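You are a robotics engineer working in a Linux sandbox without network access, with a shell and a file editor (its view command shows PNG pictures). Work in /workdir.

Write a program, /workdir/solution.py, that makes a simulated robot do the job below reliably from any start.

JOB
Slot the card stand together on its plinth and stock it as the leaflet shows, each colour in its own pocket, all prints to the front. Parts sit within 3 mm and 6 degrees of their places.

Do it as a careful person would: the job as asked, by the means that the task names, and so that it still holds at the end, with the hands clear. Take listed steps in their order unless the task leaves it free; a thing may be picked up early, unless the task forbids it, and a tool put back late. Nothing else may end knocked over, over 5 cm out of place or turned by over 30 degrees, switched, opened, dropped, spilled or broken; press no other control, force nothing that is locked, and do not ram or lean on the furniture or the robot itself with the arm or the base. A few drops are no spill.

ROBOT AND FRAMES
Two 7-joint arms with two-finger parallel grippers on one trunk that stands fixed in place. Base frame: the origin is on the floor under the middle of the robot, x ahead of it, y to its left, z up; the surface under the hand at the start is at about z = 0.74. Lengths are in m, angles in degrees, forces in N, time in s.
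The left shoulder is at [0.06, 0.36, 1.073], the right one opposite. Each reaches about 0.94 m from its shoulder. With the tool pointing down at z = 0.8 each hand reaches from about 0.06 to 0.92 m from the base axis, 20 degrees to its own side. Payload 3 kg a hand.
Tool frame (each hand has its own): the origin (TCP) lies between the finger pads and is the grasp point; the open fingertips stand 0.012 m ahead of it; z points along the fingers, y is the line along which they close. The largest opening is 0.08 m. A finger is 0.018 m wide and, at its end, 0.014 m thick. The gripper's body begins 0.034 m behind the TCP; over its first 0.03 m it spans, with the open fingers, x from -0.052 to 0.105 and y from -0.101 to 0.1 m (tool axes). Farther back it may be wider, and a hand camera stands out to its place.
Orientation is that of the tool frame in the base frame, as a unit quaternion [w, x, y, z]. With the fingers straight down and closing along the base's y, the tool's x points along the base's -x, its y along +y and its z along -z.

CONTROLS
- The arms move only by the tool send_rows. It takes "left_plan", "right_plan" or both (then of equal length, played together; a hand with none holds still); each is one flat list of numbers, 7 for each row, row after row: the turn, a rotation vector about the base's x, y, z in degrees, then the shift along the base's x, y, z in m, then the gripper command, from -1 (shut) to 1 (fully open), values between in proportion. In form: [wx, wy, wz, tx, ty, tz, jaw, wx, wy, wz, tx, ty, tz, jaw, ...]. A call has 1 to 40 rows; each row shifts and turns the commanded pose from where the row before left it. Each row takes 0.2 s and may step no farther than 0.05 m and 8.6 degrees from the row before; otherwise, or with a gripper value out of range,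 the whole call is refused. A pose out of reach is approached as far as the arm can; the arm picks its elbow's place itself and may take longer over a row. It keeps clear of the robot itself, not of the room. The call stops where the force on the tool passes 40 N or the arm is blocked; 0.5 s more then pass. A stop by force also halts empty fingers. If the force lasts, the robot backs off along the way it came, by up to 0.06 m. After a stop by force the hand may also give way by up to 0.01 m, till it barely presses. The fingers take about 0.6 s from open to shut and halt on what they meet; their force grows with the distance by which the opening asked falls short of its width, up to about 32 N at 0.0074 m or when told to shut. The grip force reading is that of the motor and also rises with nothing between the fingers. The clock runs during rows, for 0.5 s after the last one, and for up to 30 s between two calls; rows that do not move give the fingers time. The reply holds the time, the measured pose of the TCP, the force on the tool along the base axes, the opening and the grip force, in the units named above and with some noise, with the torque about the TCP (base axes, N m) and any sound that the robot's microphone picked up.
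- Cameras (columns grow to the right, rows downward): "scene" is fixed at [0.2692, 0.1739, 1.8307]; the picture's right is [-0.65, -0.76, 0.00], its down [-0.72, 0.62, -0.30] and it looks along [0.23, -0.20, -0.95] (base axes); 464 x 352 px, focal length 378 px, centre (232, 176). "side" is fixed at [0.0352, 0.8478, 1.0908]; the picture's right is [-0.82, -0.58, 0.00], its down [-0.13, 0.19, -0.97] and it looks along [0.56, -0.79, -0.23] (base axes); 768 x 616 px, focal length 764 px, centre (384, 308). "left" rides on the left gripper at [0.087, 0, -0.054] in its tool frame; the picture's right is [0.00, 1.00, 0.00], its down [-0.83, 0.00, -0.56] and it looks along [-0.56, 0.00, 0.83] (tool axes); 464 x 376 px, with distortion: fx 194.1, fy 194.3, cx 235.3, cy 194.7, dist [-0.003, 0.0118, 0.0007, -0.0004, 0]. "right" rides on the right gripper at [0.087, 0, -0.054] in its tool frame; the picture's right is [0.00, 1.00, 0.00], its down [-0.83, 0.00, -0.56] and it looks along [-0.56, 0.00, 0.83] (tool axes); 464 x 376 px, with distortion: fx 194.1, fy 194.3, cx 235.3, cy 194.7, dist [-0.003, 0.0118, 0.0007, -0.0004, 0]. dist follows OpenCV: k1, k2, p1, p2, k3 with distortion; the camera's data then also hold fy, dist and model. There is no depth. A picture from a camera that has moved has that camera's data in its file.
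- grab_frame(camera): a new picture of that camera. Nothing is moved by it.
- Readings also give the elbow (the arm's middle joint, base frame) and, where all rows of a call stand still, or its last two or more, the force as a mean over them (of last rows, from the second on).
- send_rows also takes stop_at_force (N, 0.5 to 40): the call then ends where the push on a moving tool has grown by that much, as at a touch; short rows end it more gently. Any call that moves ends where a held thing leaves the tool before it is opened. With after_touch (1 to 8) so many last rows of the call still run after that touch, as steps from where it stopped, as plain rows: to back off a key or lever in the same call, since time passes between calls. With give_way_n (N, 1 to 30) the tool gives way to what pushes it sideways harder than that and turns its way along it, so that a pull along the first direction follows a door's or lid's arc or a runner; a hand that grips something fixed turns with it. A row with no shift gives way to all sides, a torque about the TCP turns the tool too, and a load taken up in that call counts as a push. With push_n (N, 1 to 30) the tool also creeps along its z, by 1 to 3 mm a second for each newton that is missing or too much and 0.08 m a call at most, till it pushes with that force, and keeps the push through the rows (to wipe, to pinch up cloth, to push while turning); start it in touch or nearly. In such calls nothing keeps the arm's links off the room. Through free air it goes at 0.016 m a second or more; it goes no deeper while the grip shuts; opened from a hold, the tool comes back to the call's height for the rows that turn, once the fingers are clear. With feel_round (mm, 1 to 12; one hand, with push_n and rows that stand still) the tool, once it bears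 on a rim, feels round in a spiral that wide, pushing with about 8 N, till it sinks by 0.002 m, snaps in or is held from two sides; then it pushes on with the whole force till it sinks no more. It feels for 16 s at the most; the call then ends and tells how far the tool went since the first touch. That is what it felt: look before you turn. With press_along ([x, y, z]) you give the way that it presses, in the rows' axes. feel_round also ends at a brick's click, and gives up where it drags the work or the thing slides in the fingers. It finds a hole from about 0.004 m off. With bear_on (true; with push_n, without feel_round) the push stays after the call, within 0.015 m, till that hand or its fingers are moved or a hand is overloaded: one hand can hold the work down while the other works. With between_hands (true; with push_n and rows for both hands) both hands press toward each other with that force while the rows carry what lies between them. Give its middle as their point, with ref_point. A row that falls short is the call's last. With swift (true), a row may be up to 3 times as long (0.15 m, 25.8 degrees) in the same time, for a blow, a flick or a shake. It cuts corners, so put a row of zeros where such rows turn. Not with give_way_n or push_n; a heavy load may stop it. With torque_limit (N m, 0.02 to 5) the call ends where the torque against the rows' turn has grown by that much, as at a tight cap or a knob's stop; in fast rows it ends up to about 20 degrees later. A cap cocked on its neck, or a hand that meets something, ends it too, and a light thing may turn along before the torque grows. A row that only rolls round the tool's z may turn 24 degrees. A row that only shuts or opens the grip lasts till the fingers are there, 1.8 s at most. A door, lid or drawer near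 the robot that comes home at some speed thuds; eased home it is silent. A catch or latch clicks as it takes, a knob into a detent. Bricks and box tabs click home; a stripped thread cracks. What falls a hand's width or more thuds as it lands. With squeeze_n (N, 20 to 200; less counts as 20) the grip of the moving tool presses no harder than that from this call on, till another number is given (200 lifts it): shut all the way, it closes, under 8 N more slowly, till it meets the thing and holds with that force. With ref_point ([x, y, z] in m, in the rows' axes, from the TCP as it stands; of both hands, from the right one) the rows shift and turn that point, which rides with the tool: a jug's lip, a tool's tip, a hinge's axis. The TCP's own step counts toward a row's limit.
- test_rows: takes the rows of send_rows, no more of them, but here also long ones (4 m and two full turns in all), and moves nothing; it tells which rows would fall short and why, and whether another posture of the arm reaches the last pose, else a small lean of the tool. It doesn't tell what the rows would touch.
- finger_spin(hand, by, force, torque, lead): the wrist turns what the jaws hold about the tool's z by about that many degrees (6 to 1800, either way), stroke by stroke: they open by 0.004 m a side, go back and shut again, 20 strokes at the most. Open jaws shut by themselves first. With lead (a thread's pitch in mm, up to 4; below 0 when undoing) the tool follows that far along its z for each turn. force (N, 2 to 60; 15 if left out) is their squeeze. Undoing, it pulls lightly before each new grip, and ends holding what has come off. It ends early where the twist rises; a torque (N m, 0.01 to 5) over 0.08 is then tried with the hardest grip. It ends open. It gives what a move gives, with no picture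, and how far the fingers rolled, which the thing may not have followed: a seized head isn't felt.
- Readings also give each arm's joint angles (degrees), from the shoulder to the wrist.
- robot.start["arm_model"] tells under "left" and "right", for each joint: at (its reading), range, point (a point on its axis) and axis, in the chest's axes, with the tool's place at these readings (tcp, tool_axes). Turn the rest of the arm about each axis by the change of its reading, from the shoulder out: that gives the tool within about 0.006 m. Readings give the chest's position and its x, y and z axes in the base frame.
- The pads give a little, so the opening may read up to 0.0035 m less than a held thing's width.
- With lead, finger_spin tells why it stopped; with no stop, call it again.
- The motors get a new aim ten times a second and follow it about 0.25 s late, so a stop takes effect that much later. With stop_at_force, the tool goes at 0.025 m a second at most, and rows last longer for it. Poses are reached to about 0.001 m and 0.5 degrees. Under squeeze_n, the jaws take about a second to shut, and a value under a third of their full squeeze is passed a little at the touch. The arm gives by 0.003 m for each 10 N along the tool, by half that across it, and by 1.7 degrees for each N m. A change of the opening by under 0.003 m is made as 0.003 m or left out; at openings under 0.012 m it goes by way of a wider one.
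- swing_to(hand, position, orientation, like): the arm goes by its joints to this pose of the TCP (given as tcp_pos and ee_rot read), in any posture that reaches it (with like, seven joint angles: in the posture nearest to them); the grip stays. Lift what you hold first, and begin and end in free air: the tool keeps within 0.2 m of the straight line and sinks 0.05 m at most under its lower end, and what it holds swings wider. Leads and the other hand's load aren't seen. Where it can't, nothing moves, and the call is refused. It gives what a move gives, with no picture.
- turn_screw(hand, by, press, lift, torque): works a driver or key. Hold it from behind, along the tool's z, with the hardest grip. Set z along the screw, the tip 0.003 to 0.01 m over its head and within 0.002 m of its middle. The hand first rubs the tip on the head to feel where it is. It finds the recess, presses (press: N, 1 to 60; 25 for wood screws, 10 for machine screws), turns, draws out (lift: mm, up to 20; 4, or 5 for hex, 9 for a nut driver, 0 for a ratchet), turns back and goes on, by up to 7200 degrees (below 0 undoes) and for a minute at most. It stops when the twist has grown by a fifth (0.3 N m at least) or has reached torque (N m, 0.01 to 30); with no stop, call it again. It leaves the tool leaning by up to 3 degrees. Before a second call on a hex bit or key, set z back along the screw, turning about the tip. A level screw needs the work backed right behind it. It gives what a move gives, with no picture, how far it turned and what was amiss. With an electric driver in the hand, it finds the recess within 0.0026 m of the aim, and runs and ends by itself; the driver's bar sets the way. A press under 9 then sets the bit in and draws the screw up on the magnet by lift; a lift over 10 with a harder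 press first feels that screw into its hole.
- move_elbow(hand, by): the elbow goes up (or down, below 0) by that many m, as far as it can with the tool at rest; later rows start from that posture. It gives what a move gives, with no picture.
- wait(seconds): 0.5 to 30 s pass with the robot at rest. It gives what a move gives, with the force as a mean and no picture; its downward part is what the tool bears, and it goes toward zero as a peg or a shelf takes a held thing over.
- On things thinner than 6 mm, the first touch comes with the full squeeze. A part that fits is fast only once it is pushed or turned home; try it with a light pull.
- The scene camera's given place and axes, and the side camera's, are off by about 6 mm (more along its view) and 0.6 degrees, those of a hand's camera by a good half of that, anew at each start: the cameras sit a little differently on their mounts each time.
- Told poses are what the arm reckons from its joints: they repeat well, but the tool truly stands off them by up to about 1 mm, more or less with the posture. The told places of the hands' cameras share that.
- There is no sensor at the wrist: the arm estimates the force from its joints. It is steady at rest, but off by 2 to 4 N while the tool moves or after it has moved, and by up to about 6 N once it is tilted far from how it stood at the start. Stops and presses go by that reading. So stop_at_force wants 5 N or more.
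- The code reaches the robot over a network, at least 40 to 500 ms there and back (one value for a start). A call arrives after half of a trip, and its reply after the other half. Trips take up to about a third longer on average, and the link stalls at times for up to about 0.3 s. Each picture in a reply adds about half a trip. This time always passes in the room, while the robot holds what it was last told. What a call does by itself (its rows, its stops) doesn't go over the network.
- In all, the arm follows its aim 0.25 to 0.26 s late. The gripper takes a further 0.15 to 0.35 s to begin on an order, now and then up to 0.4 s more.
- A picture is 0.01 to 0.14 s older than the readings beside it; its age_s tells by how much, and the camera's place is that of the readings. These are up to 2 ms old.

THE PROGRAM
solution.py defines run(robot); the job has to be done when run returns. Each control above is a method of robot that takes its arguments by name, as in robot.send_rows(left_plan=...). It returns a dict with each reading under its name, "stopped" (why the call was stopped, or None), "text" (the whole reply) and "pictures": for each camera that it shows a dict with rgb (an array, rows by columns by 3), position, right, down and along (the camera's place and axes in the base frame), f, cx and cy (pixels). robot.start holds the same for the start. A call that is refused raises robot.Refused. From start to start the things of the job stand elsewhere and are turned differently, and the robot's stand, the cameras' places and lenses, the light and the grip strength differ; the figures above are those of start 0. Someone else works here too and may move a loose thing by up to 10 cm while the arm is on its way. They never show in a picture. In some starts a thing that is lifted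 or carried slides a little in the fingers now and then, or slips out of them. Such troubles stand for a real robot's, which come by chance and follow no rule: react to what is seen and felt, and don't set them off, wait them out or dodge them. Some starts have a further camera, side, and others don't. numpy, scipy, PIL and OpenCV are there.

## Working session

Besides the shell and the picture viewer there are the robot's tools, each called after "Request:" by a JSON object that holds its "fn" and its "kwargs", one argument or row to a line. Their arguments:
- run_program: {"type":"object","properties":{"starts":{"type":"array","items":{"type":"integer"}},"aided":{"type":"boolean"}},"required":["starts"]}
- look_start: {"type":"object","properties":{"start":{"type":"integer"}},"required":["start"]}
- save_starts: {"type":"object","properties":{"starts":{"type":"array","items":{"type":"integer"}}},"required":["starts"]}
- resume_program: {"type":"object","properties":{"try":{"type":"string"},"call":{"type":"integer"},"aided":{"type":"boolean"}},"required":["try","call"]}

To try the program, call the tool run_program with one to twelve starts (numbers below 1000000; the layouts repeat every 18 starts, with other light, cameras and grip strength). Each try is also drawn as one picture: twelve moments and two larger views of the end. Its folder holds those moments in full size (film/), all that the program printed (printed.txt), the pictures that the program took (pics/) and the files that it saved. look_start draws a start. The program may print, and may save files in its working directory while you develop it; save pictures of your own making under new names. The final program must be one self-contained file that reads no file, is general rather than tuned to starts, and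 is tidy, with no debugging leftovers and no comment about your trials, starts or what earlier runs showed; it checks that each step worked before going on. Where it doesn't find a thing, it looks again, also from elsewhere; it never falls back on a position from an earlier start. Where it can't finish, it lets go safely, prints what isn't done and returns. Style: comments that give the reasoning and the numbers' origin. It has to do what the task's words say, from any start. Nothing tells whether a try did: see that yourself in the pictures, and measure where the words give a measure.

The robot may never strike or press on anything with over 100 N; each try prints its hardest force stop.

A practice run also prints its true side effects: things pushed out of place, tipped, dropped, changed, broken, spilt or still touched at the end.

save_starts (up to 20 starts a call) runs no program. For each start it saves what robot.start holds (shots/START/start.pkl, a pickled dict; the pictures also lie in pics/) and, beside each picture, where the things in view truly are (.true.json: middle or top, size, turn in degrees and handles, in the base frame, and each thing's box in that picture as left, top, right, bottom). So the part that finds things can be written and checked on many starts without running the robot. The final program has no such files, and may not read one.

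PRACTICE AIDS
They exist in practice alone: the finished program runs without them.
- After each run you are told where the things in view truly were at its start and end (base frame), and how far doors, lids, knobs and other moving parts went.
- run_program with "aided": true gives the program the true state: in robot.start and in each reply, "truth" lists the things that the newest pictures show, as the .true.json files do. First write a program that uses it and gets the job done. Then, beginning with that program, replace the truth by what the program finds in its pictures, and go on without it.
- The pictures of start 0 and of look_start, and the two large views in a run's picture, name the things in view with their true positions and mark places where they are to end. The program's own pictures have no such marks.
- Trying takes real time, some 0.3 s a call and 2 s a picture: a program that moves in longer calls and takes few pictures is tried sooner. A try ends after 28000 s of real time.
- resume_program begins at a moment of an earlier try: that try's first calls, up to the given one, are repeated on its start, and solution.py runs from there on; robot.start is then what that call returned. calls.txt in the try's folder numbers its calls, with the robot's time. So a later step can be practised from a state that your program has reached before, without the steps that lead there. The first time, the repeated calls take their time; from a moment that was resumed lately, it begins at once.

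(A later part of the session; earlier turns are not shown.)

```bash
cd /workdir; cat src/f_arm.py src/g_cell.py src/h_plan.py
```

```text
# ---------------------------------------------------------------- moving one arm

class Trouble(Exception):
    """A step did not work out; the text says how."""


class NoWay(Trouble):
    """An arm cannot get somewhere; it has touched nothing in trying."""


class Arm(Link):
    """Keeps the commanded pose of one hand, since rows are steps from that pose."""

    parent = None

    def __init__(self, robot, name, readings):
        self.robot, self.name, self.readings = robot, name, readings
        chest = pose(readings["chest position"], np.array(readings["chest axes"]).T)
        self.model = Kinematics(robot.start["arm_model"][name], chest)
        self.aim = self.tool
        self.opening = round(self.gap)  # asked, in mm
        self.width = 0                  # of the part that it took last, in mm
        self.mount = Mount()

    @property
    def tool(self):
        w, x, y, z = self.readings[self.name + "_ee_rot"]
        return pose(self.readings[self.name + "_tcp_pos"], Rotation.from_quat([x, y, z, w]).as_matrix())

    local = tool

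    @property
    def joints(self):
        return np.array(self.readings[self.name + "_joint angles"]) * DEG

    @property
    def gap(self):
        return self.readings[self.name + "_finger_gap"] / MM

    @property
    def holds(self):
        """The pads give, so the opening reads up to 3.5 mm less than the part's width."""
        return -3.5 < self.gap - self.width < 2

    def rows(self, poses, **options):
        """One row for each pose. Returns whether a touch that was asked for ended them."""
        for first in range(0, len(poses), 40):
            plan, passed = [], [self.aim]
            for T in poses[first:first + 40]:
                # The robot rounds rows to four decimals; the aim follows the rounded steps.
                spin = Rotation.from_matrix(T[:3, :3] @ self.aim[:3, :3].T).as_rotvec(degrees=True).round(4)
                step = (T[:3, 3] - self.aim[:3, 3]).round(4)
                self.aim = pose(self.aim[:3, 3] + step,
                                Rotation.from_rotvec(spin, degrees=True).as_matrix() @ self.aim[:3, :3])
                passed.append(self.aim)
                plan += [*spin, *step, min(self.opening / 40 - 1, 1)]
            reply = self.robot.send_rows(**{self.name + "_plan": [float(v) for v in plan]}, **options)
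            self.readings.update(reply)
            why = reply["stopped"] or ""
            if "as much as was asked" in why:
                # After a touch the aim lies on the rows' line, after other stops at the tool.
                line = [between(A, B, s) for A, B in zip(passed, passed[1:]) for s in np.linspace(0, 1, 21)]
                self.aim = min(line, key=lambda T: np.hypot(*apart(T, self.tool))) if "line" in why else self.tool
                return True
            if why or any("out of reach" in key for key in reply):
                self.aim = self.tool
                raise self._trouble(why)
        return False

    def _trouble(self, why):
        return Trouble(why.split(";")[0]) if why else NoWay(f"the {self.name} hand cannot get there")

    def line(self, *goals, step=30, **options):
        """Straight through the goals, at `step` mm and at most 8 degrees a row."""
        poses, here = [], self.aim
        for goal in goals:
            mm, degrees = apart(here, goal)
            count = int(max(mm / step, degrees / min(8, step))) + 1
            poses += [between(here, goal, (i + 1) / count) for i in range(count)]
            here = goal
        return self.rows(poses, **options)

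    def jaws(self, opening, **options):
        self.opening = opening
        self.rows([self.aim], **options)

    def swing(self, goal, posture):
        """By the joints to a pose. Says whether the robot took that on."""
        x, y, z, w = Rotation.from_matrix(goal[:3, :3]).as_quat()
        try:
            reply = self.robot.swing_to(hand=self.name, position=goal[:3, 3].tolist(),
                                        orientation=[float(v) for v in (w, x, y, z)],
                                        like=(posture / DEG).tolist())
        except self.robot.Refused:
            return False
        self.readings.update(reply)
        self.aim = goal
        if reply["stopped"] or max(apart(goal, self.tool)) > 4:
            self.aim = self.tool
            raise self._trouble(reply["stopped"])
        return True
# ---------------------------------------------------------------- moving and looking with both arms

TABLE_BOX = boxes_mm([[200, 2000, -2000, 2000, 0, TABLE / MM]])
CAMERA_BOX = boxes_mm([[-30, 30] * 3])
OWN_PALM = boxes_mm([[-44, 30, -101, 101, -60, -32]])  # what a hand's camera sees of its palm


def hand_boxes(gap):
    return np.r_[PALM, finger_boxes(gap)]


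def back(T, mm):
    """The tool drawn back along its fingers."""
    return T @ shift(z=-mm)


def viewing(point, yaw, tilt, distance, aside=12):
    """The tool pose whose camera has the point `aside` degrees off its axis, clear of the fingers."""
    tool = turn("z", yaw) @ turn("y", tilt) @ DOWN
    sight = (tool @ CAMERA @ turn("x", aside))[:3, 2]
    return pose(point - sight * distance - put(tool, CAMERA[:3, 3])) @ tool


@functools.lru_cache(maxsize=None)
def viewings(distance):
    """Tool poses that look at the origin. From a tilt of 30 degrees on the camera looks away from
    its own hand, and so gets close to things that the other hand is busy with."""
    return np.array([viewing(np.zeros(3), yaw, tilt, distance + more, aside) for yaw in range(-180, 180, 20)
                     for tilt, aside in ((-30, 10), (-15, 12), (0, 12), (15, 12), (30, 22), (45, 24), (57, 24))
                     for more in (0, 0.03, 0.06, 0.1, 0.14, 0.19)])


def in_picture(tools, points):
    """For each tool pose, which points its camera has in view past the open fingers."""
    local = np.einsum("nji,nmj->nmi", tools[:, :3, :3], points - tools[:, None, :3, 3])
    x, y, z = np.moveaxis(put(inv(CAMERA), local), -1, 0)
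    own = Solids([(np.r_[OWN_PALM, finger_boxes(80)], np.eye(4))]).hide(local.reshape(-1, 3), CAMERA[:3, 3])
    return (abs(x) < 1.05 * z) & (abs(y) < 0.85 * z) & ~own.reshape(z.shape)  # the lens less a margin


class Cell:
    """The robot in its scene."""

    def __init__(self, robot):
        self.robot, self.readings, self.scene = robot, dict(robot.start), Scene()
        self.left, self.right = self.arms = [Arm(robot, name, self.readings) for name in HANDS]
        self.unseen = 0  # mm: how tall a thing can be that has not been found yet
        self.fixtures = [(CAMERA_BOX, pose(picture["position"]))
                         for name, picture in robot.start["pictures"].items() if name not in HANDS]
        self.parking = {arm: self._parking(arm) for arm in self.arms}
        self.parked = {arm: arm.model.solve(self.parking[arm])[0][0] for arm in self.arms}

    def _parking(self, arm):
        """Swung out to its own side, as far as the fixed cameras leave room."""
        for swing in (65, 55, 45, 35):
            tool = pose([*arm.model.points[0, :2], 1.1]) @ turn("z", swing * arm.model.side) @ shift(400) @ DOWN
            if self.room_to_things(arm, arm.model.solve(tool)[0], Solids(self.fixtures))[0] > 30:
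                break
        return tool

    def other(self, arm):
        return self.left if arm is self.right else self.right

    def load(self, arm):
        return next((thing for thing in self.scene.things if thing.parent is arm), None)

    def obstacles(self, *but):
        standing = [thing for thing in self.scene.known(*but) if thing.parent not in self.arms]
        return Solids([(TABLE_BOX, shift(z=self.unseen)), *self.fixtures]
                      + [(thing.shape.boxes, thing.T) for thing in standing])

    def room_to_things(self, arm, postures, obstacles):
        """How far (mm) the arm, its hand and its load stay from the obstacles."""
        tools, load = arm.model.chain(postures)[0], self.load(arm)
        balls, radii = arm.model.balls(postures)
        room = np.minimum(obstacles.clearance(hand_boxes(arm.gap if load else 80), tools),
                          (obstacles.to_points(balls).min(2) - radii).min(1))
        return (np.minimum(room, obstacles.clearance(load.shape.hull, tools @ load.local)) if load else room) / MM

    def room_between(self, arm, postures, other_posture):
        """How far (mm) the arm in each posture stays from the other arm in one posture, beyond
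        the 40 mm that the robot itself insists on."""
        other, load = self.other(arm), self.load(arm)
        tools, other_tool = arm.model.chain(postures)[0], other.model.chain(other_posture)[0][0]
        balls, radii = arm.model.balls(postures)
        other_balls = other.model.balls(other_posture)[0][0]
        other_hand = Solids([(hand_boxes(80), other_tool)] + [
            (thing.shape.hull, other_tool @ thing.local) for thing in self.scene.things if thing.parent is other])
        seen_from_tool = np.einsum("nji,nbj->nbi", tools[:, :3, :3], other_balls - tools[:, None, :3, 3])
        rooms = [(np.linalg.norm(balls[:, :, None] - other_balls, axis=3) - radii[:, None] - radii).min((1, 2)),
                 (other_hand.to_points(balls).min(2) - radii).min(1),
                 (Solids([(hand_boxes(80), np.eye(4))]).to_points(seen_from_tool).min(2) - radii).min(1),
                 other_hand.clearance(hand_boxes(80), tools, 0.08)]
        if load:
            rooms.append(other_hand.clearance(load.shape.hull, tools @ load.local) + 0.03)
        return np.min(rooms, 0) / MM - 40

    def _route(self, arm, goal, posture):
        """Up, across by the joints, and down again, as low as is clear: two postures, or None."""
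        lifts = np.array([0, 25, 55, 90, 130, 180, 240])
        obstacles, other_posture, ends = self.obstacles(), self.other(arm).joints, []
        for T, seed in ((arm.aim, arm.joints), (goal, posture)):
            postures, reach = arm.model.solve([raised(T, lift) for lift in lifts], seed)
            free = (reach > 0) & (self.room_between(arm, postures, other_posture) > 0) | (lifts == 0)
            ends.append(postures[:np.argmin(np.r_[free, False])])
        for i, j in sorted(np.ndindex(len(ends[0]), len(ends[1])), key=lambda ij: sum(lifts[list(ij)])):
            shares = np.linspace(0, 1, int(abs(ends[0][i] - ends[1][j]).max() / (2 * DEG)) + 5)
            path = ends[0][i] + (ends[1][j] - ends[0][i]) * shares[:, None]
            # The joints lag unevenly at speed, so the way needs more room than its ends.
            tcp = arm.model.chain(path)[0][:, :3, 3]
            away = np.linalg.norm(tcp[:, None] - tcp[[0, -1]], axis=2).min(1) / MM
            needed = np.minimum(8 + away / 4, 25)
            to_other = self.room_between(arm, path, other_posture)
            if ((self.room_to_things(arm, path, obstacles) > needed).all()
                    and (to_other > np.minimum(needed - 20, to_other[0] - 3 + away / 4)).all()):
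                return raised(arm.aim, lifts[i]), path, raised(goal, lifts[j])
        return None

    def _swing(self, arm, path, goal):
        """swing_to keeps to the direct way only if that strays little, so long ways are halved."""
        tools = arm.model.chain(path)[0]
        tcp, half = tools[:, :3, 3], len(path) // 2
        stray = np.linalg.norm(tcp - np.linspace(tcp[0], tcp[-1], len(tcp)), axis=1).max()
        if len(path) > 8 and (stray > 0.12 or tcp[:, 2].min() < tcp[[0, -1], 2].min() - 0.03):
            self._swing(arm, path[:half + 1], tools[half])
            self._swing(arm, path[half:], goal)
        elif not arm.swing(goal, path[-1]):
            # swing_to keeps farther from the other arm's base than rows do.
            arm.line(*tools[3:-1:3], goal, step=40)

    def go(self, arm, goal, posture=None):
        """Through free air to a pose, in a posture near the given one. Says whether there was a way."""
        postures, reach = arm.model.solve(goal, posture)
        route = reach[0] > 0 and self._route(arm, goal, postures[0])
        if not route:
            return False
        up, path, above = route
        try:
            if apart(arm.aim, up)[0] > 1:
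                arm.line(up, step=40)
            self._swing(arm, path, above)
            if apart(above, goal)[0] > 1:
                arm.line(goal, step=40)
        except NoWay:
            return False
        return True

    def go_round(self, arm, goal, posture=None):
        return self.go(arm, goal, posture) or (self.go(arm, self.ready(arm)) and self.go(arm, goal, posture))

    def travel(self, arm, goal, onward=None):
        """Like go, but if need be the other arm makes way, and this one goes by open space.
        The posture is one from which the arm can go straight on to `onward`, and up again."""
        other, onward = self.other(arm), goal if onward is None else onward
        posture = arm.model.solve(onward)[0][0]
        ahead = arm.model.solve([goal, onward, raised(onward, 130)], posture)[0]
        if self.room_between(arm, ahead, other.joints).min() > 15 and self.go(arm, goal, posture):
            return
        if not self.is_parked(other):
            self.go_round(other, self.parking[other])
        if not self.go_round(arm, goal, posture):
            raise NoWay(f"there is no free way for the {arm.name} hand")

    @staticmethod
    def ready(arm):
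        return pose([0.45, 0.36 * arm.model.side, 1.1]) @ DOWN

    def is_parked(self, arm):
        return apart(arm.tool, self.parking[arm])[0] < 20

    def park(self, arm):
        if not self.is_parked(arm):
            self.travel(arm, self.parking[arm])

    def shoot(self, arm):
        """A picture from a hand's camera."""
        other, wider = self.other(arm), np.array([-2, 2]) * MM
        balls, radii = other.model.balls(other.joints)
        robot = Solids([(np.r_[OWN_PALM, finger_boxes(arm.gap) + wider], arm.tool),
                        (hand_boxes(other.gap) + 1.5 * wider, other.tool)]
                       + [(np.tile([-0.8 * r, 0.8 * r], (1, 3, 1)), pose(p)) for p, r in zip(balls[0], radii)])
        return View(self.robot.grab_frame(camera=arm.name)["pictures"][arm.name], arm.mount, robot)

    def viewpoints(self, arm, points, distance, merit=None, beside=()):
        """Tool poses to see the points from, the best first. `merit` rates the directions from
        them to the camera, and `beside` lists postures that the other arm is going to take."""
        middle = points.mean(0)
        tools = pose(middle) @ viewings(distance)
        postures, reach = arm.model.solve(tools)
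        obstacles, some = self.obstacles(), np.nonzero(reach > 8)[0]
        if len(some):
            some = some[self.room_to_things(arm, postures[some], obstacles) > 22]
        for posture in [*beside, self.parked[self.other(arm)]]:
            if len(some):
                some = some[self.room_between(arm, postures[some], posture) > 5]
        hiding = [obstacles] + [Solids([(hand_boxes(30), T)]) for posture in beside[:1]
                                for T in self.other(arm).model.chain(posture)[0]]
        scores = []
        for i, seen in zip(some, in_picture(tools[some], points)):
            sight = put(tools[i], CAMERA[:3, 3]) - middle
            seen &= ~np.any([solids.hide(points, middle + sight) for solids in hiding], 0)
            effort = abs(postures[i] - arm.joints).max() / np.pi + max(0, 25 - reach[i]) / 50
            scores.append(2 * seen.mean() - 5 * np.linalg.norm(sight) - 0.4 * effort
                          + (merit(sight / np.linalg.norm(sight)) if merit else 0))
        return tools[some[np.argsort(scores)[::-1]]]

    def look_at(self, arm, points, distance, merit=None, beside=()):
        """A picture of the points. With `beside`, the other arm is busy and stays where it is."""
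        for rank, tool in enumerate(self.viewpoints(arm, points, distance, merit, beside)[:40]):
            try:
                if rank == 0 and not len(beside):
                    self.travel(arm, tool)
                elif not (self.go_round if rank % 8 == 7 else self.go)(arm, tool):
                    continue
            except NoWay:
                continue
            if arm.opening < 80 and not self.load(arm):
                arm.jaws(80)
            return self.shoot(arm)
        raise NoWay(f"the {arm.name} camera cannot get a view")

    def look_round(self, arm, points, distance, count, merit=lambda d: 0):
        """Several views, from directions as far apart as the arm allows."""
        views, sights = [], []

        def novelty(d):
            return merit(d) + 1.5 * min([np.linalg.norm(d - sight) for sight in sights] + [0.9])

        for _ in range(count):
            views.append(self.look_at(arm, points, distance, novelty))
            sight = views[-1].eye - points.mean(0)
            sights.append(sight / np.linalg.norm(sight))
        return views


def outline(thing, T=None):
    """Points just off a thing's surface, to judge how much of it a camera would see."""
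    points, normals = thing.shape.skin(45)
    return put(thing.T if T is None else T, points + np.sign(normals) * MM)


# ---------------------------------------------------------------- choosing grasps

Grasp = collections.namedtuple("Grasp", "T width cost")  # the tool in the part's frame; mm
Move = collections.namedtuple("Move", "cost arm grasp goal opening release")
STEEP = np.cos(63 * DEG)  # tilted farther from straight down, the wrist comes near the table


@functools.lru_cache(maxsize=None)
def grasps_for(shape):
    """Ways to hold a part. The fingers close along its x or y axis, and lean about that axis.
    The pads reach 12 mm past the TCP, so a TCP level with an edge still has 12 mm of hold."""
    top = shape.high[2] / MM
    if shape is CHEEK:  # by the third step, the nearest to its middle that the palm allows
        ways = [("x", 5, (0, 36, STEP_TOP[3] - depth), lean, abs(lean) / 20 - depth / 20)
                for depth in (12, 7) for lean in (0, 15, -15, 30, -30)]
    elif shape is SIGN:  # by its ends, as a hand round its faces would foul the boards
        ways = [("x", 70, (0, 0, top - depth), lean, abs(lean) / 60 - depth / 20)
                for depth in (10, 6, 2) for lean in (0, 15, -15, 25, -25, 35, -35, 45, -45)]
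    elif shape is SHELF:  # by its divider
        ways = [("x", 5, (0, 0, top - depth), lean, abs(lean) / 60 - depth / 20)
                for depth in (12, 7, 2) for lean in (0, 12, -12, 22, -22, 32, -32)]
    elif shape is PACK:  # by its faces, or else across its 76 mm, which the jaws just clear
        ways = [("y", 24, (x, 0, z), lean, abs(x) / 60 + max(abs(z) - 38, 0) / 25)
                for x in (0, 14, -14, 28, -28) for z in (49.5, 44, 37, 25, 0, -25, -37)
                for lean in range(-165, 181, 15)]
        ways += [("x", 76, (0, y, z), lean, 1 + abs(y) / 12 + abs(z) / 80)
                 for y in (0, 5, -5, 9, -9, 13, -13, 16, -16) for z in (40, 25, 0, -25, -40)
                 for lean in range(-165, 181, 15)]
    else:
        ways = [("y", 5, (x, 0, top - depth), lean, abs(x) / 25 + abs(lean) / 20 - depth / 20)
                for depth in (11, 7, 4, 1, -1) for x in (0, 30, -30, 60, -60) for lean in (0, 15, -15)]
    grasps = [Grasp(shift(*point) @ turn(axis, lean) @ turn("z", flip + 90 * (axis == "x")) @ DOWN, width, cost)
              for axis, width, point, lean, cost in ways for flip in (0, 180)]
    room = Solids([(shape.boxes, np.eye(4))]).clearance(PALM, [grasp.T for grasp in grasps])
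    return [grasp for grasp, mm in zip(grasps, room / MM) if mm > 4]


def seats():
    """Where the flat parts and the shelves belong, in the plinth's frame and in the leaflet's
    order, and then the six pockets."""
    level = [z - SLOT_DEPTH for z in STEP_TOP[1:4]]
    rows = [CHEEK_Y + (a + b) / 2 for a, b in zip(NOTCH_Y, NOTCH_Y[1:])]
    return ([shift(x, CHEEK_Y, -SLOT_DEPTH) for x in (CHEEK_X, -CHEEK_X)]
            + [shift(0, CHEEK_Y + y, floor - BOARD_NOTCH - SLOT_DEPTH) for y, floor in zip(NOTCH_Y, NOTCH_FLOOR)]
            + [shift(0, y, z) for y, z in zip(rows, level)] + [shift(0, SIGN_Y, -SLOT_DEPTH)]
            + [shift(x, y, z + 55) for y, z in zip(rows, level) for x in (-44, 44)])
```

```bash
cd /workdir; cat src/i_watch.py; sed -n 1,240p src/j_job.py
```

```text
# ---------------------------------------------------------------- knowing where things are

# Places on the table (x, y to the arm's own side) and the tool's tilt for each. Seen from 0.44 m
# they cover all that the arms reach, and every place there from several sides.
SWEEP = ((0.45, 0.1, 5), (0.67, 0.02, 0), (0.71, 0.2, 15), (0.67, 0.48, 15), (0.46, 0.36, 8), (0.34, 0.45, 25))
ON_TABLE = spread((10, 10, 0), (0, 0, 3))  # a thing that lies flat, roughly placed
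IN_RACK = spread((0.8, 0.8, 0.3), 0.4)     # the play between the rack's posts
MOUNT = spread(4, 0.5)                     # a hand camera's told place, from the task
STAND = spread(0.4, 0.06)                  # the arm's own error, from posture to posture


class StandMoved(Trouble):
    """The plinth is not where it was last measured."""


class Watch(Cell):
    """Finds the things and keeps track of them."""

    stock = None  # the packs, in the order of the pockets

    def sweep(self, yaw):
        views = []
        for arm in self.arms[::-1]:
            self.park(self.other(arm))
            for x, y, tilt in SWEEP:
                tool = viewing(np.array([x, y * arm.model.side, TABLE]), yaw, tilt, 0.44)
                with contextlib.suppress(NoWay):
                    if arm.model.solve(tool)[1][0] > 0:
                        self.travel(arm, tool)
                        views.append(self.shoot(arm))
        return views

    def calibrate(self, views):
        """Fits the plinth and the cameras' true places on the hands to close views from all sides."""
        plinth, scene = self.scene.plinth, self.scene.known()
        free = {plinth: ON_TABLE, **{arm.mount: MOUNT for arm in self.arms}}
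        trials, guess = [], plinth.local
        for yaw in (0, 90, 180, 270):  # close views settle which side is the front
            for link in free:
                link.local = guess @ turn("z", yaw) if link is plinth else np.eye(4)
            sight = fit(views, [plinth], free, scene, (14, 12, 10, 8, 8, 6, 6, 4, 4, 3, 2, 1.5))
            trials.append((sight[plinth][0], yaw, [link.local for link in free]))
        for link, local in zip(free, max(trials)[2]):
            link.local = local
        free.update({plinth: spread(0.5, 0.1), **{view.stand: STAND for view in views}})
        if fit(views, [plinth], free, scene, (2, 1.5, 1.5))[plinth][0] < 0.7:
            raise Trouble("the plinth is not where it was first seen")

    def survey(self, yaw):
        """Finds everything anew, with the cameras turned by `yaw` for the first look round."""
        scene = self.scene = Scene()
        self.unseen = 270  # the leaflet
        views = self.sweep(yaw)
        if not (scene.find_plinth(views) and scene.find_leaflet(views)):
            raise Trouble("the plinth or the leaflet is not in sight")
        self.unseen = 120  # a cheek in the rack
        close = []
        for arm in self.arms:
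            self.park(self.other(arm))
            close += self.look_round(arm, outline(scene.plinth), 0.21, 4)
        self.calibrate(close)
        views += close
        if not scene.find_rack(views):
            raise Trouble("the rack is not in sight")
        for thing in scene.packs + scene.shelves:
            if not scene.find_loose(thing, views):
                views += self.sweep(yaw + 40)
                if not scene.find_loose(thing, views):
                    raise Trouble(f"the {thing.name} is not in sight")
        scene.find_tray(views)
        scene.find_leaflet(views)
        self.unseen = 0
        close = self.look_round(self.arm_for(scene.rack.T[:3, 3]), outline(scene.rack), 0.3, 2)
        fit(views + close, scene.family(scene.rack), {scene.rack: spread((3, 3, 0.2), (0.03, 0.03, 1))}, scene.known())
        self.stock = scene.read_map(views) or self.read_map_closely()
        return views

    def read_map_closely(self):
        leaflet = self.scene.leaflet
        cells = put(leaflet.T, np.array([[x, -1, z] for x, z in MAP_CELLS]) * MM)
        views = self.look_round(self.arm_for(cells[0]), cells, 0.25, 3)
        stock = self.scene.find_leaflet(views) and self.scene.read_map(views)
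        if not stock:
            raise Trouble("the leaflet's map cannot be read")
        return stock

    def still_there(self, thing, views, play, refit=True):
        """Fits a thing, with what rides on it, near its last pose. Says whether it is there,
        or None if the views show too little of it to tell."""
        before = thing.local
        sight = fit(views, self.scene.family(thing), {thing: play}, self.scene.known()).values()
        there = share_of(sight) > 0.55 if sum(count for _, count in sight) >= 25 else None
        if not (there and refit):
            thing.local = before
        return there

    def loose_things(self):
        return [thing for thing in self.scene.shelves + self.scene.packs + self.scene.racked
                if thing.local is not None and thing.parent is None]

    def arm_for(self, place):
        """The arm to look at a place: the one on that side, unless it has a part in its hand."""
        near = self.left if place[1] > 0.1 else self.right
        return self.other(near) if self.load(near) else near

    def look_about(self, place, distance):
        """Three views of the table round a place, from above anything that may stand there."""
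        around = np.insert(grid(place[:2, None] + [-0.1, 0.11], 0.05), 2, TABLE + 0.04, axis=2)
        self.unseen = 120
        try:
            return self.look_round(self.arm_for(place), around.reshape(-1, 3), distance, 3)
        finally:
            self.unseen = 0

    @staticmethod
    def lose(thing):
        if thing.local is not None:
            thing.last, thing.local, thing.parent, thing.read = thing.T, None, None, False

    def search(self, thing):
        """Finds a thing that has left its place: first close by, then all over the table."""
        self.lose(thing)
        place = put(thing.last, thing.shape.middle)
        for distance in (0.3, 0.22):
            if self.scene.find_loose(thing, self.look_about(place, distance), place[:2, None] + [-0.16, 0.16]):
                return
        if not any(self.scene.find_loose(thing, self.sweep(yaw)) for yaw in (0, 40)):
            raise Trouble(f"the {thing.name} is not to be found")

    def search_stand(self):
        place = self.scene.plinth.T[:3, 3]
        if not any(self.scene.find_stand(self.look_about(place, distance)) for distance in (0.34, 0.42)):
            raise Trouble("the stand is not to be found")

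    def review(self, views, *but):
        """Someone may have moved things: looks for each that the views miss in its place."""
        for thing in self.loose_things():
            if thing not in but and self.still_there(thing, views, spread(2, 2), refit=False) is False:
                self.inspect(thing, self.arm_for(thing.T[:3, 3]))

    def inspect(self, thing, arm):
        """Close views of a thing, and its pose from them."""
        for _ in range(2):
            if thing in self.scene.racked:
                # Seen edge-on, a flat part would not show where it stands along its slot.
                normal = thing.T[:3, 0 if thing.shape is CHEEK else 1]
                views = self.look_round(arm, outline(thing), 0.2, 1 if thing.parent else 2,
                                        lambda d: min(abs(d @ normal), 0.5))
            else:
                views = self.look_round(arm, outline(thing), 0.18, 2)
            play = IN_RACK if thing.parent is self.scene.rack else spread(4, 5)
            if self.still_there(thing, views, play) and self.scene.colour_fits(thing, views):
                return views + (self.read_label(thing, arm, views) if thing.shape is PACK else [])
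            self.search(thing)
        raise Trouble(f"the {thing.name} does not show clearly")

    def read_label(self, pack, arm, views):
        """Settles which way round a pack is, if need be with more views, which it returns."""
        self.scene.read_print(pack, views)
        more = []
        while not pack.read and len(more) < 2 and pack.T[2, 1] < 0.5:  # no view gets under a pack
            front = -pack.T[:3, 1]
            marks = put(pack.T, np.array([[x, -14, z] for x in (-15, 15) for z in (-30, 22, 38)]) * MM)
            more.append(self.look_at(arm, marks, 0.15 + 0.04 * len(more), lambda d: 3 * min(d @ front, 0.75)))
            self.still_there(pack, views + more, spread(1, 1))
            self.scene.read_print(pack, views + more)
        return more
# ---------------------------------------------------------------- handling the parts

STAND_OFF = 55  # mm before a grasp; no part reaches more than 30 mm past the TCP toward the palm
TOUCH = 9       # N; the force reading strays by 4 N, one way or the other as the arm turns back
HOME = 2.5      # mm; a part that hangs on an edge is at least 10 mm too high
# Where a part meets an edge it is tapped down at these offsets (mm, across and along its slot).
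# A slot leaves 0.4 mm on either side, and the pictures are good to 1 mm, at worst to 3 mm.
RIM_TAPS = ((0.8, 0), (-0.8, 0), (0, 0), (1.6, 0), (-1.6, 0), (0, 1), (0, -1), (0.8, 1), (-0.8, -1),
            (0.8, -1), (-0.8, 1), (2.4, 0), (-2.4, 0))
NOTCH_TAPS = tuple((0, side * along) for along in (0.9, 1.8, 2.7, 3.6, 0.4, 1.3, 2.2) for side in (1, -1))


class Hands(Watch):
    """Picks parts up, sets them down and fits them into the stand."""

    def __init__(self, robot):
        super().__init__(robot)
        self.setbacks = []  # arms and tool poses that could not be reached

    def approach(self, arm, before, tool):
        try:
            self.travel(arm, before, tool)
        except NoWay:
            self.setbacks.append((arm, tool))
            raise

    def pick(self, thing, move, views):
        arm, grasp = move.arm, move.grasp
        self.approach(arm, back(thing.T @ grasp.T, STAND_OFF), thing.T @ grasp.T)
        view = self.shoot(arm)
        play = IN_RACK if thing.parent is self.scene.rack else spread(1.5, 1.5)
        if (self.still_there(thing, [view], play, refit=False) is False
                or not self.still_there(thing, views + [view], play)):
            raise Trouble(f"the {thing.name} has been moved")
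        tool = thing.T @ grasp.T
        arm.jaws(move.opening)
        self.setbacks.append((arm, tool))  # until the grasp has worked
        arm.line(back(tool, 40))
        if arm.line(tool, step=5, stop_at_force=TOUCH):
            raise Trouble(f"the fingers met something at the {thing.name}")
        # Packs are cartons and get the softest grip; the rest is solid and needs a firm one.
        arm.width = grasp.width
        arm.jaws(0, squeeze_n=20 if thing.shape is PACK else 200)
        if not arm.holds:
            raise Trouble(f"the fingers missed the {thing.name}")
        self.setbacks.pop()
        thing.local, thing.parent = inv(grasp.T), arm
        arm.line(raised(arm.aim, 40), step=10)
        self.check_hold(thing)

    @staticmethod
    def check_hold(thing):
        if not thing.parent.holds:
            raise Trouble(f"the {thing.name} has slipped out")

    def recover(self):
        """After a trouble: notes what has left the hands, and takes them up and clear."""
        for arm in self.arms:
            load = self.load(arm)
            # The robot may report a slip only now, as a stop of the first move.
            with contextlib.suppress(Trouble):
                if load and not arm.holds:
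                    self.lose(load)
                    arm.jaws(min(arm.width + 10, 80))
                    arm.line(raised(arm.aim, 50), step=15)
                elif self.room_to_things(arm, arm.joints, self.obstacles())[0] > 12:
                    continue
                elif load:
                    lifts = [raised(arm.aim, mm) for mm in range(10, 140, 10)]
                    room = self.room_to_things(arm, arm.model.solve(lifts, arm.joints)[0], self.obstacles())
                    arm.line(lifts[np.argmax(room > 12)], step=8)
                else:
                    arm.jaws(max(arm.opening, min(arm.gap + 10, 80)))
                    arm.line(back(arm.aim, STAND_OFF), step=10)

    @staticmethod
    def grip_play(thing):
        """The pads fix a part across the fingers; between them it can slide and turn."""
        axes = abs(inv(thing.local)[:3, :3])
        play = spread((2.5, 0.4, 2.5), (0.25, 3, 0.25))
        return np.r_[axes @ play[:3], axes @ play[3:]]

    def find_in_hand(self, thing, views):
        """A part can slide in the fingers by more than a fit spans, so several guesses compete."""
        guess, trials = thing.local, []
        for slide in [np.eye(4), turn("y", 7), turn("y", -7)] + [
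                shift(x, 0, z) for x, z in ((5, 0), (-5, 0), (0, 5), (0, 10), (0, -4))]:
            thing.local = slide @ guess
            sight = fit(views, [thing], {thing: self.grip_play(thing)}, self.scene.known(), (4, 3, 1.5))
            trials.append((sight[thing][0] + 0.05 * (not trials), thing.local))
            if trials[0][0] > 0.95:
                break
        thing.local = max(trials, key=lambda trial: trial[0])[1]

    def measure(self, thing, arms, play=None):
        """Fits the stand and a part at it to a picture from each hand, the one that holds first."""
        plinth, views = self.scene.plinth, [self.shoot(arm) for arm in arms]
        seated = [part for part in self.scene.family(plinth) if part is not plinth and part is not thing]
        before = {part: part.local for part in seated + [plinth]}
        free = {plinth: spread((1.5, 1.5, 0.3), (0.05, 0.05, 0.7)),
                thing: self.grip_play(thing) if play is None else play,
                **{view.stand: spread(1, 0.15) for view in views[1:]},
                **{part: spread(0.3, 0.2) for part in seated}}
        sight = fit(views, [plinth, thing] + seated, free, self.scene.known())
        if play is None and sight[thing][0] < 0.85:
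            self.find_in_hand(thing, views)
            sight = fit(views, [plinth, thing] + seated, free, self.scene.known(), (2, 1.5, 1.5))
        for part in seated:
            part.local = before[part]
        if share_of([sight[part] for part in before]) < 0.55:
            plinth.local = before[plinth]
            raise StandMoved("the stand is not as it was")
        if sight[thing][0] < 0.5:
            raise Trouble(f"the {thing.name} is not as it should be")
        return views

    def heights(self, thing, goal):
        """How far (mm) above its seat a part clears all of the stand, and the rim of its slot."""
        plinth, lifts = self.scene.plinth, np.arange(0, 130)
        stand = solids_of(self.scene.family(plinth))
        over = stand.clearance(thing.shape.boxes, [plinth.T @ shift(0, 0, lift) @ goal for lift in lifts])
        aside = stand.clearance(thing.shape.boxes, [plinth.T @ shift(2, -4.5, lift) @ goal for lift in lifts])
        return lifts[np.argmax(over > 6 * MM)], lifts[np.argmax(aside > 0)]

    def post_watcher(self, thing, tools):
        """The holding hand sees the part edge-on; the other one looks across its fingers.
        Returns the arms whose cameras see the part."""
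        arm, across = thing.parent, tools[0][:3, 1]
        marks = outline(thing, tools[0] @ thing.local)
        far_out = abs((marks - marks.mean(0)) @ np.cross(across, [0, 0, 1]))
        try:
            self.look_at(self.other(arm), marks[far_out >= np.median(far_out)], 0.18,
                         lambda d: 2 * min(abs(d @ across), 0.65), arm.model.solve(tools, arm.joints)[0])
        except NoWay:
            return [arm]
        return [arm, self.other(arm)]

    @staticmethod
    def lower(arm, tool):
        """Down till the part bears on something, which should be at this pose of the tool.
        The arm gives by 3 mm before the force tells. Says whether it did."""
        if arm.line(raised(tool, -7), step=2, stop_at_force=TOUCH):
            return True
        arm.line(tool)
        return False

    def tap_in(self, thing, taps, depth):
        """Taps a part that has met an edge down at one offset after another, till it sinks."""
        arm = thing.parent
        stuck, (along, across) = arm.aim, self.scene.plinth.T[:3, :2].T
        if thing.shape is CHEEK:
            along, across = across, along
        for a, b in taps:
            spot = pose((a * across + b * along) * MM) @ stuck
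            arm.line(raised(arm.aim, 4), raised(spot, 4), raised(spot, 2))
            self.lower(arm, raised(spot, -depth))
            if arm.tool[2, 3] < stuck[2, 3] - 4 * MM:
                break

    def insert(self, thing, move):
        arm, plinth = move.arm, self.scene.plinth
        goal = inv(plinth.T) @ move.goal
        clear, rim = self.heights(thing, goal)

        def tool(up, rearward=0.0):
            return plinth.T @ shift(0, rearward, up) @ goal @ inv(thing.local)

        def height():
            foot = thing.shape.low * [0, 0, 1]
            return (put(inv(plinth.T @ goal) @ thing.T, foot) - foot)[2] / MM

        self.approach(arm, tool(max(clear + 15, 100)), tool(0))
        self.check_hold(thing)
        if self.still_there(plinth, [self.shoot(arm)], spread((2, 2, 1), (0.1, 0.1, 1)), refit=False) is False:
            raise StandMoved("the stand has been moved")
        arm.line(tool(clear + 15))
        arms = self.post_watcher(thing, [tool(rim), tool(0), tool(clear + 15), back(tool(0), STAND_OFF)])
        self.measure(thing, arms)
        # Risers and boards behind a part rise higher than those before it, so it first keeps shy of them.
        arm.line(tool(clear, -1.5))
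        if arm.line(tool(rim + 3, -1.5), step=4, stop_at_force=TOUCH):
            raise Trouble(f"the {thing.name} met something above its place")
        for _ in range(2):
            self.measure(thing, arms)
            arm.line(tool(rim + 3), tool(rim + 1.5))
            if not self.lower(arm, tool(0)) or height() > HOME:
                self.measure(thing, arms)
            # A board first enters the cheeks' notches, and then its own have to meet the cheeks.
            if height() > (BOARD_NOTCH + 4 if thing in self.scene.boards else HOME):
                self.tap_in(thing, RIM_TAPS, height())
            if thing in self.scene.boards and HOME < height() < BOARD_NOTCH + 4:
                self.tap_in(thing, NOTCH_TAPS, height())
            if height() < HOME:
                break
            arm.line(raised(arm.aim, max(rim + 3 - height(), 3)), step=5)
        else:
            raise Trouble(f"the {thing.name} does not go in")
        self.let_go(thing, move, plinth)
        self.measure(thing, arms, seat_play(thing))

    def set_down(self, thing, move):
        arm = move.arm

        def tool(up):
            return raised(move.goal, up) @ inv(thing.local)

        self.approach(arm, tool(25), tool(0))
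        self.check_hold(thing)
        # A flat part stands only if it is put down within 3 degrees of upright; that takes two views.
        if thing in self.scene.racked:
            arms = self.post_watcher(thing, [tool(25), tool(0), back(tool(0), STAND_OFF)])
            if len(arms) == 2:
                self.find_in_hand(thing, [self.shoot(each) for each in arms])
        else:
            self.find_in_hand(thing, [self.shoot(arm)])
        arm.line(tool(12))
        if not self.lower(arm, tool(0)):
            self.lower(arm, tool(-8))
        self.let_go(thing, move, None)

    def let_go(self, thing, move, base):
        self.check_hold(thing)
        move.arm.jaws(move.release)
        thing.attach(base)
        move.arm.line(back(move.arm.aim, STAND_OFF), step=15)


def seat_play(thing):
    """How far a part that was let go in its place can be off, by the room round it."""
    if thing.shape is PACK:
        return spread((2, 2, 1), (2, 1, 1.5))
    return spread((1.5, 0.6, 1), 0.7) if thing.shape is SHELF else spread((0.6, 0.6, 1), 0.7)


# ---------------------------------------------------------------- planning the moves

# In the plinth's frame: what the finished stand takes up, and where the hands work at it.
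STAND_SPACE = boxes_mm([[-104, 104, -92, 92, 1, 200]])
WORK_SPACE = boxes_mm([[-150, 150, -270, 110, -16, 200]])
```

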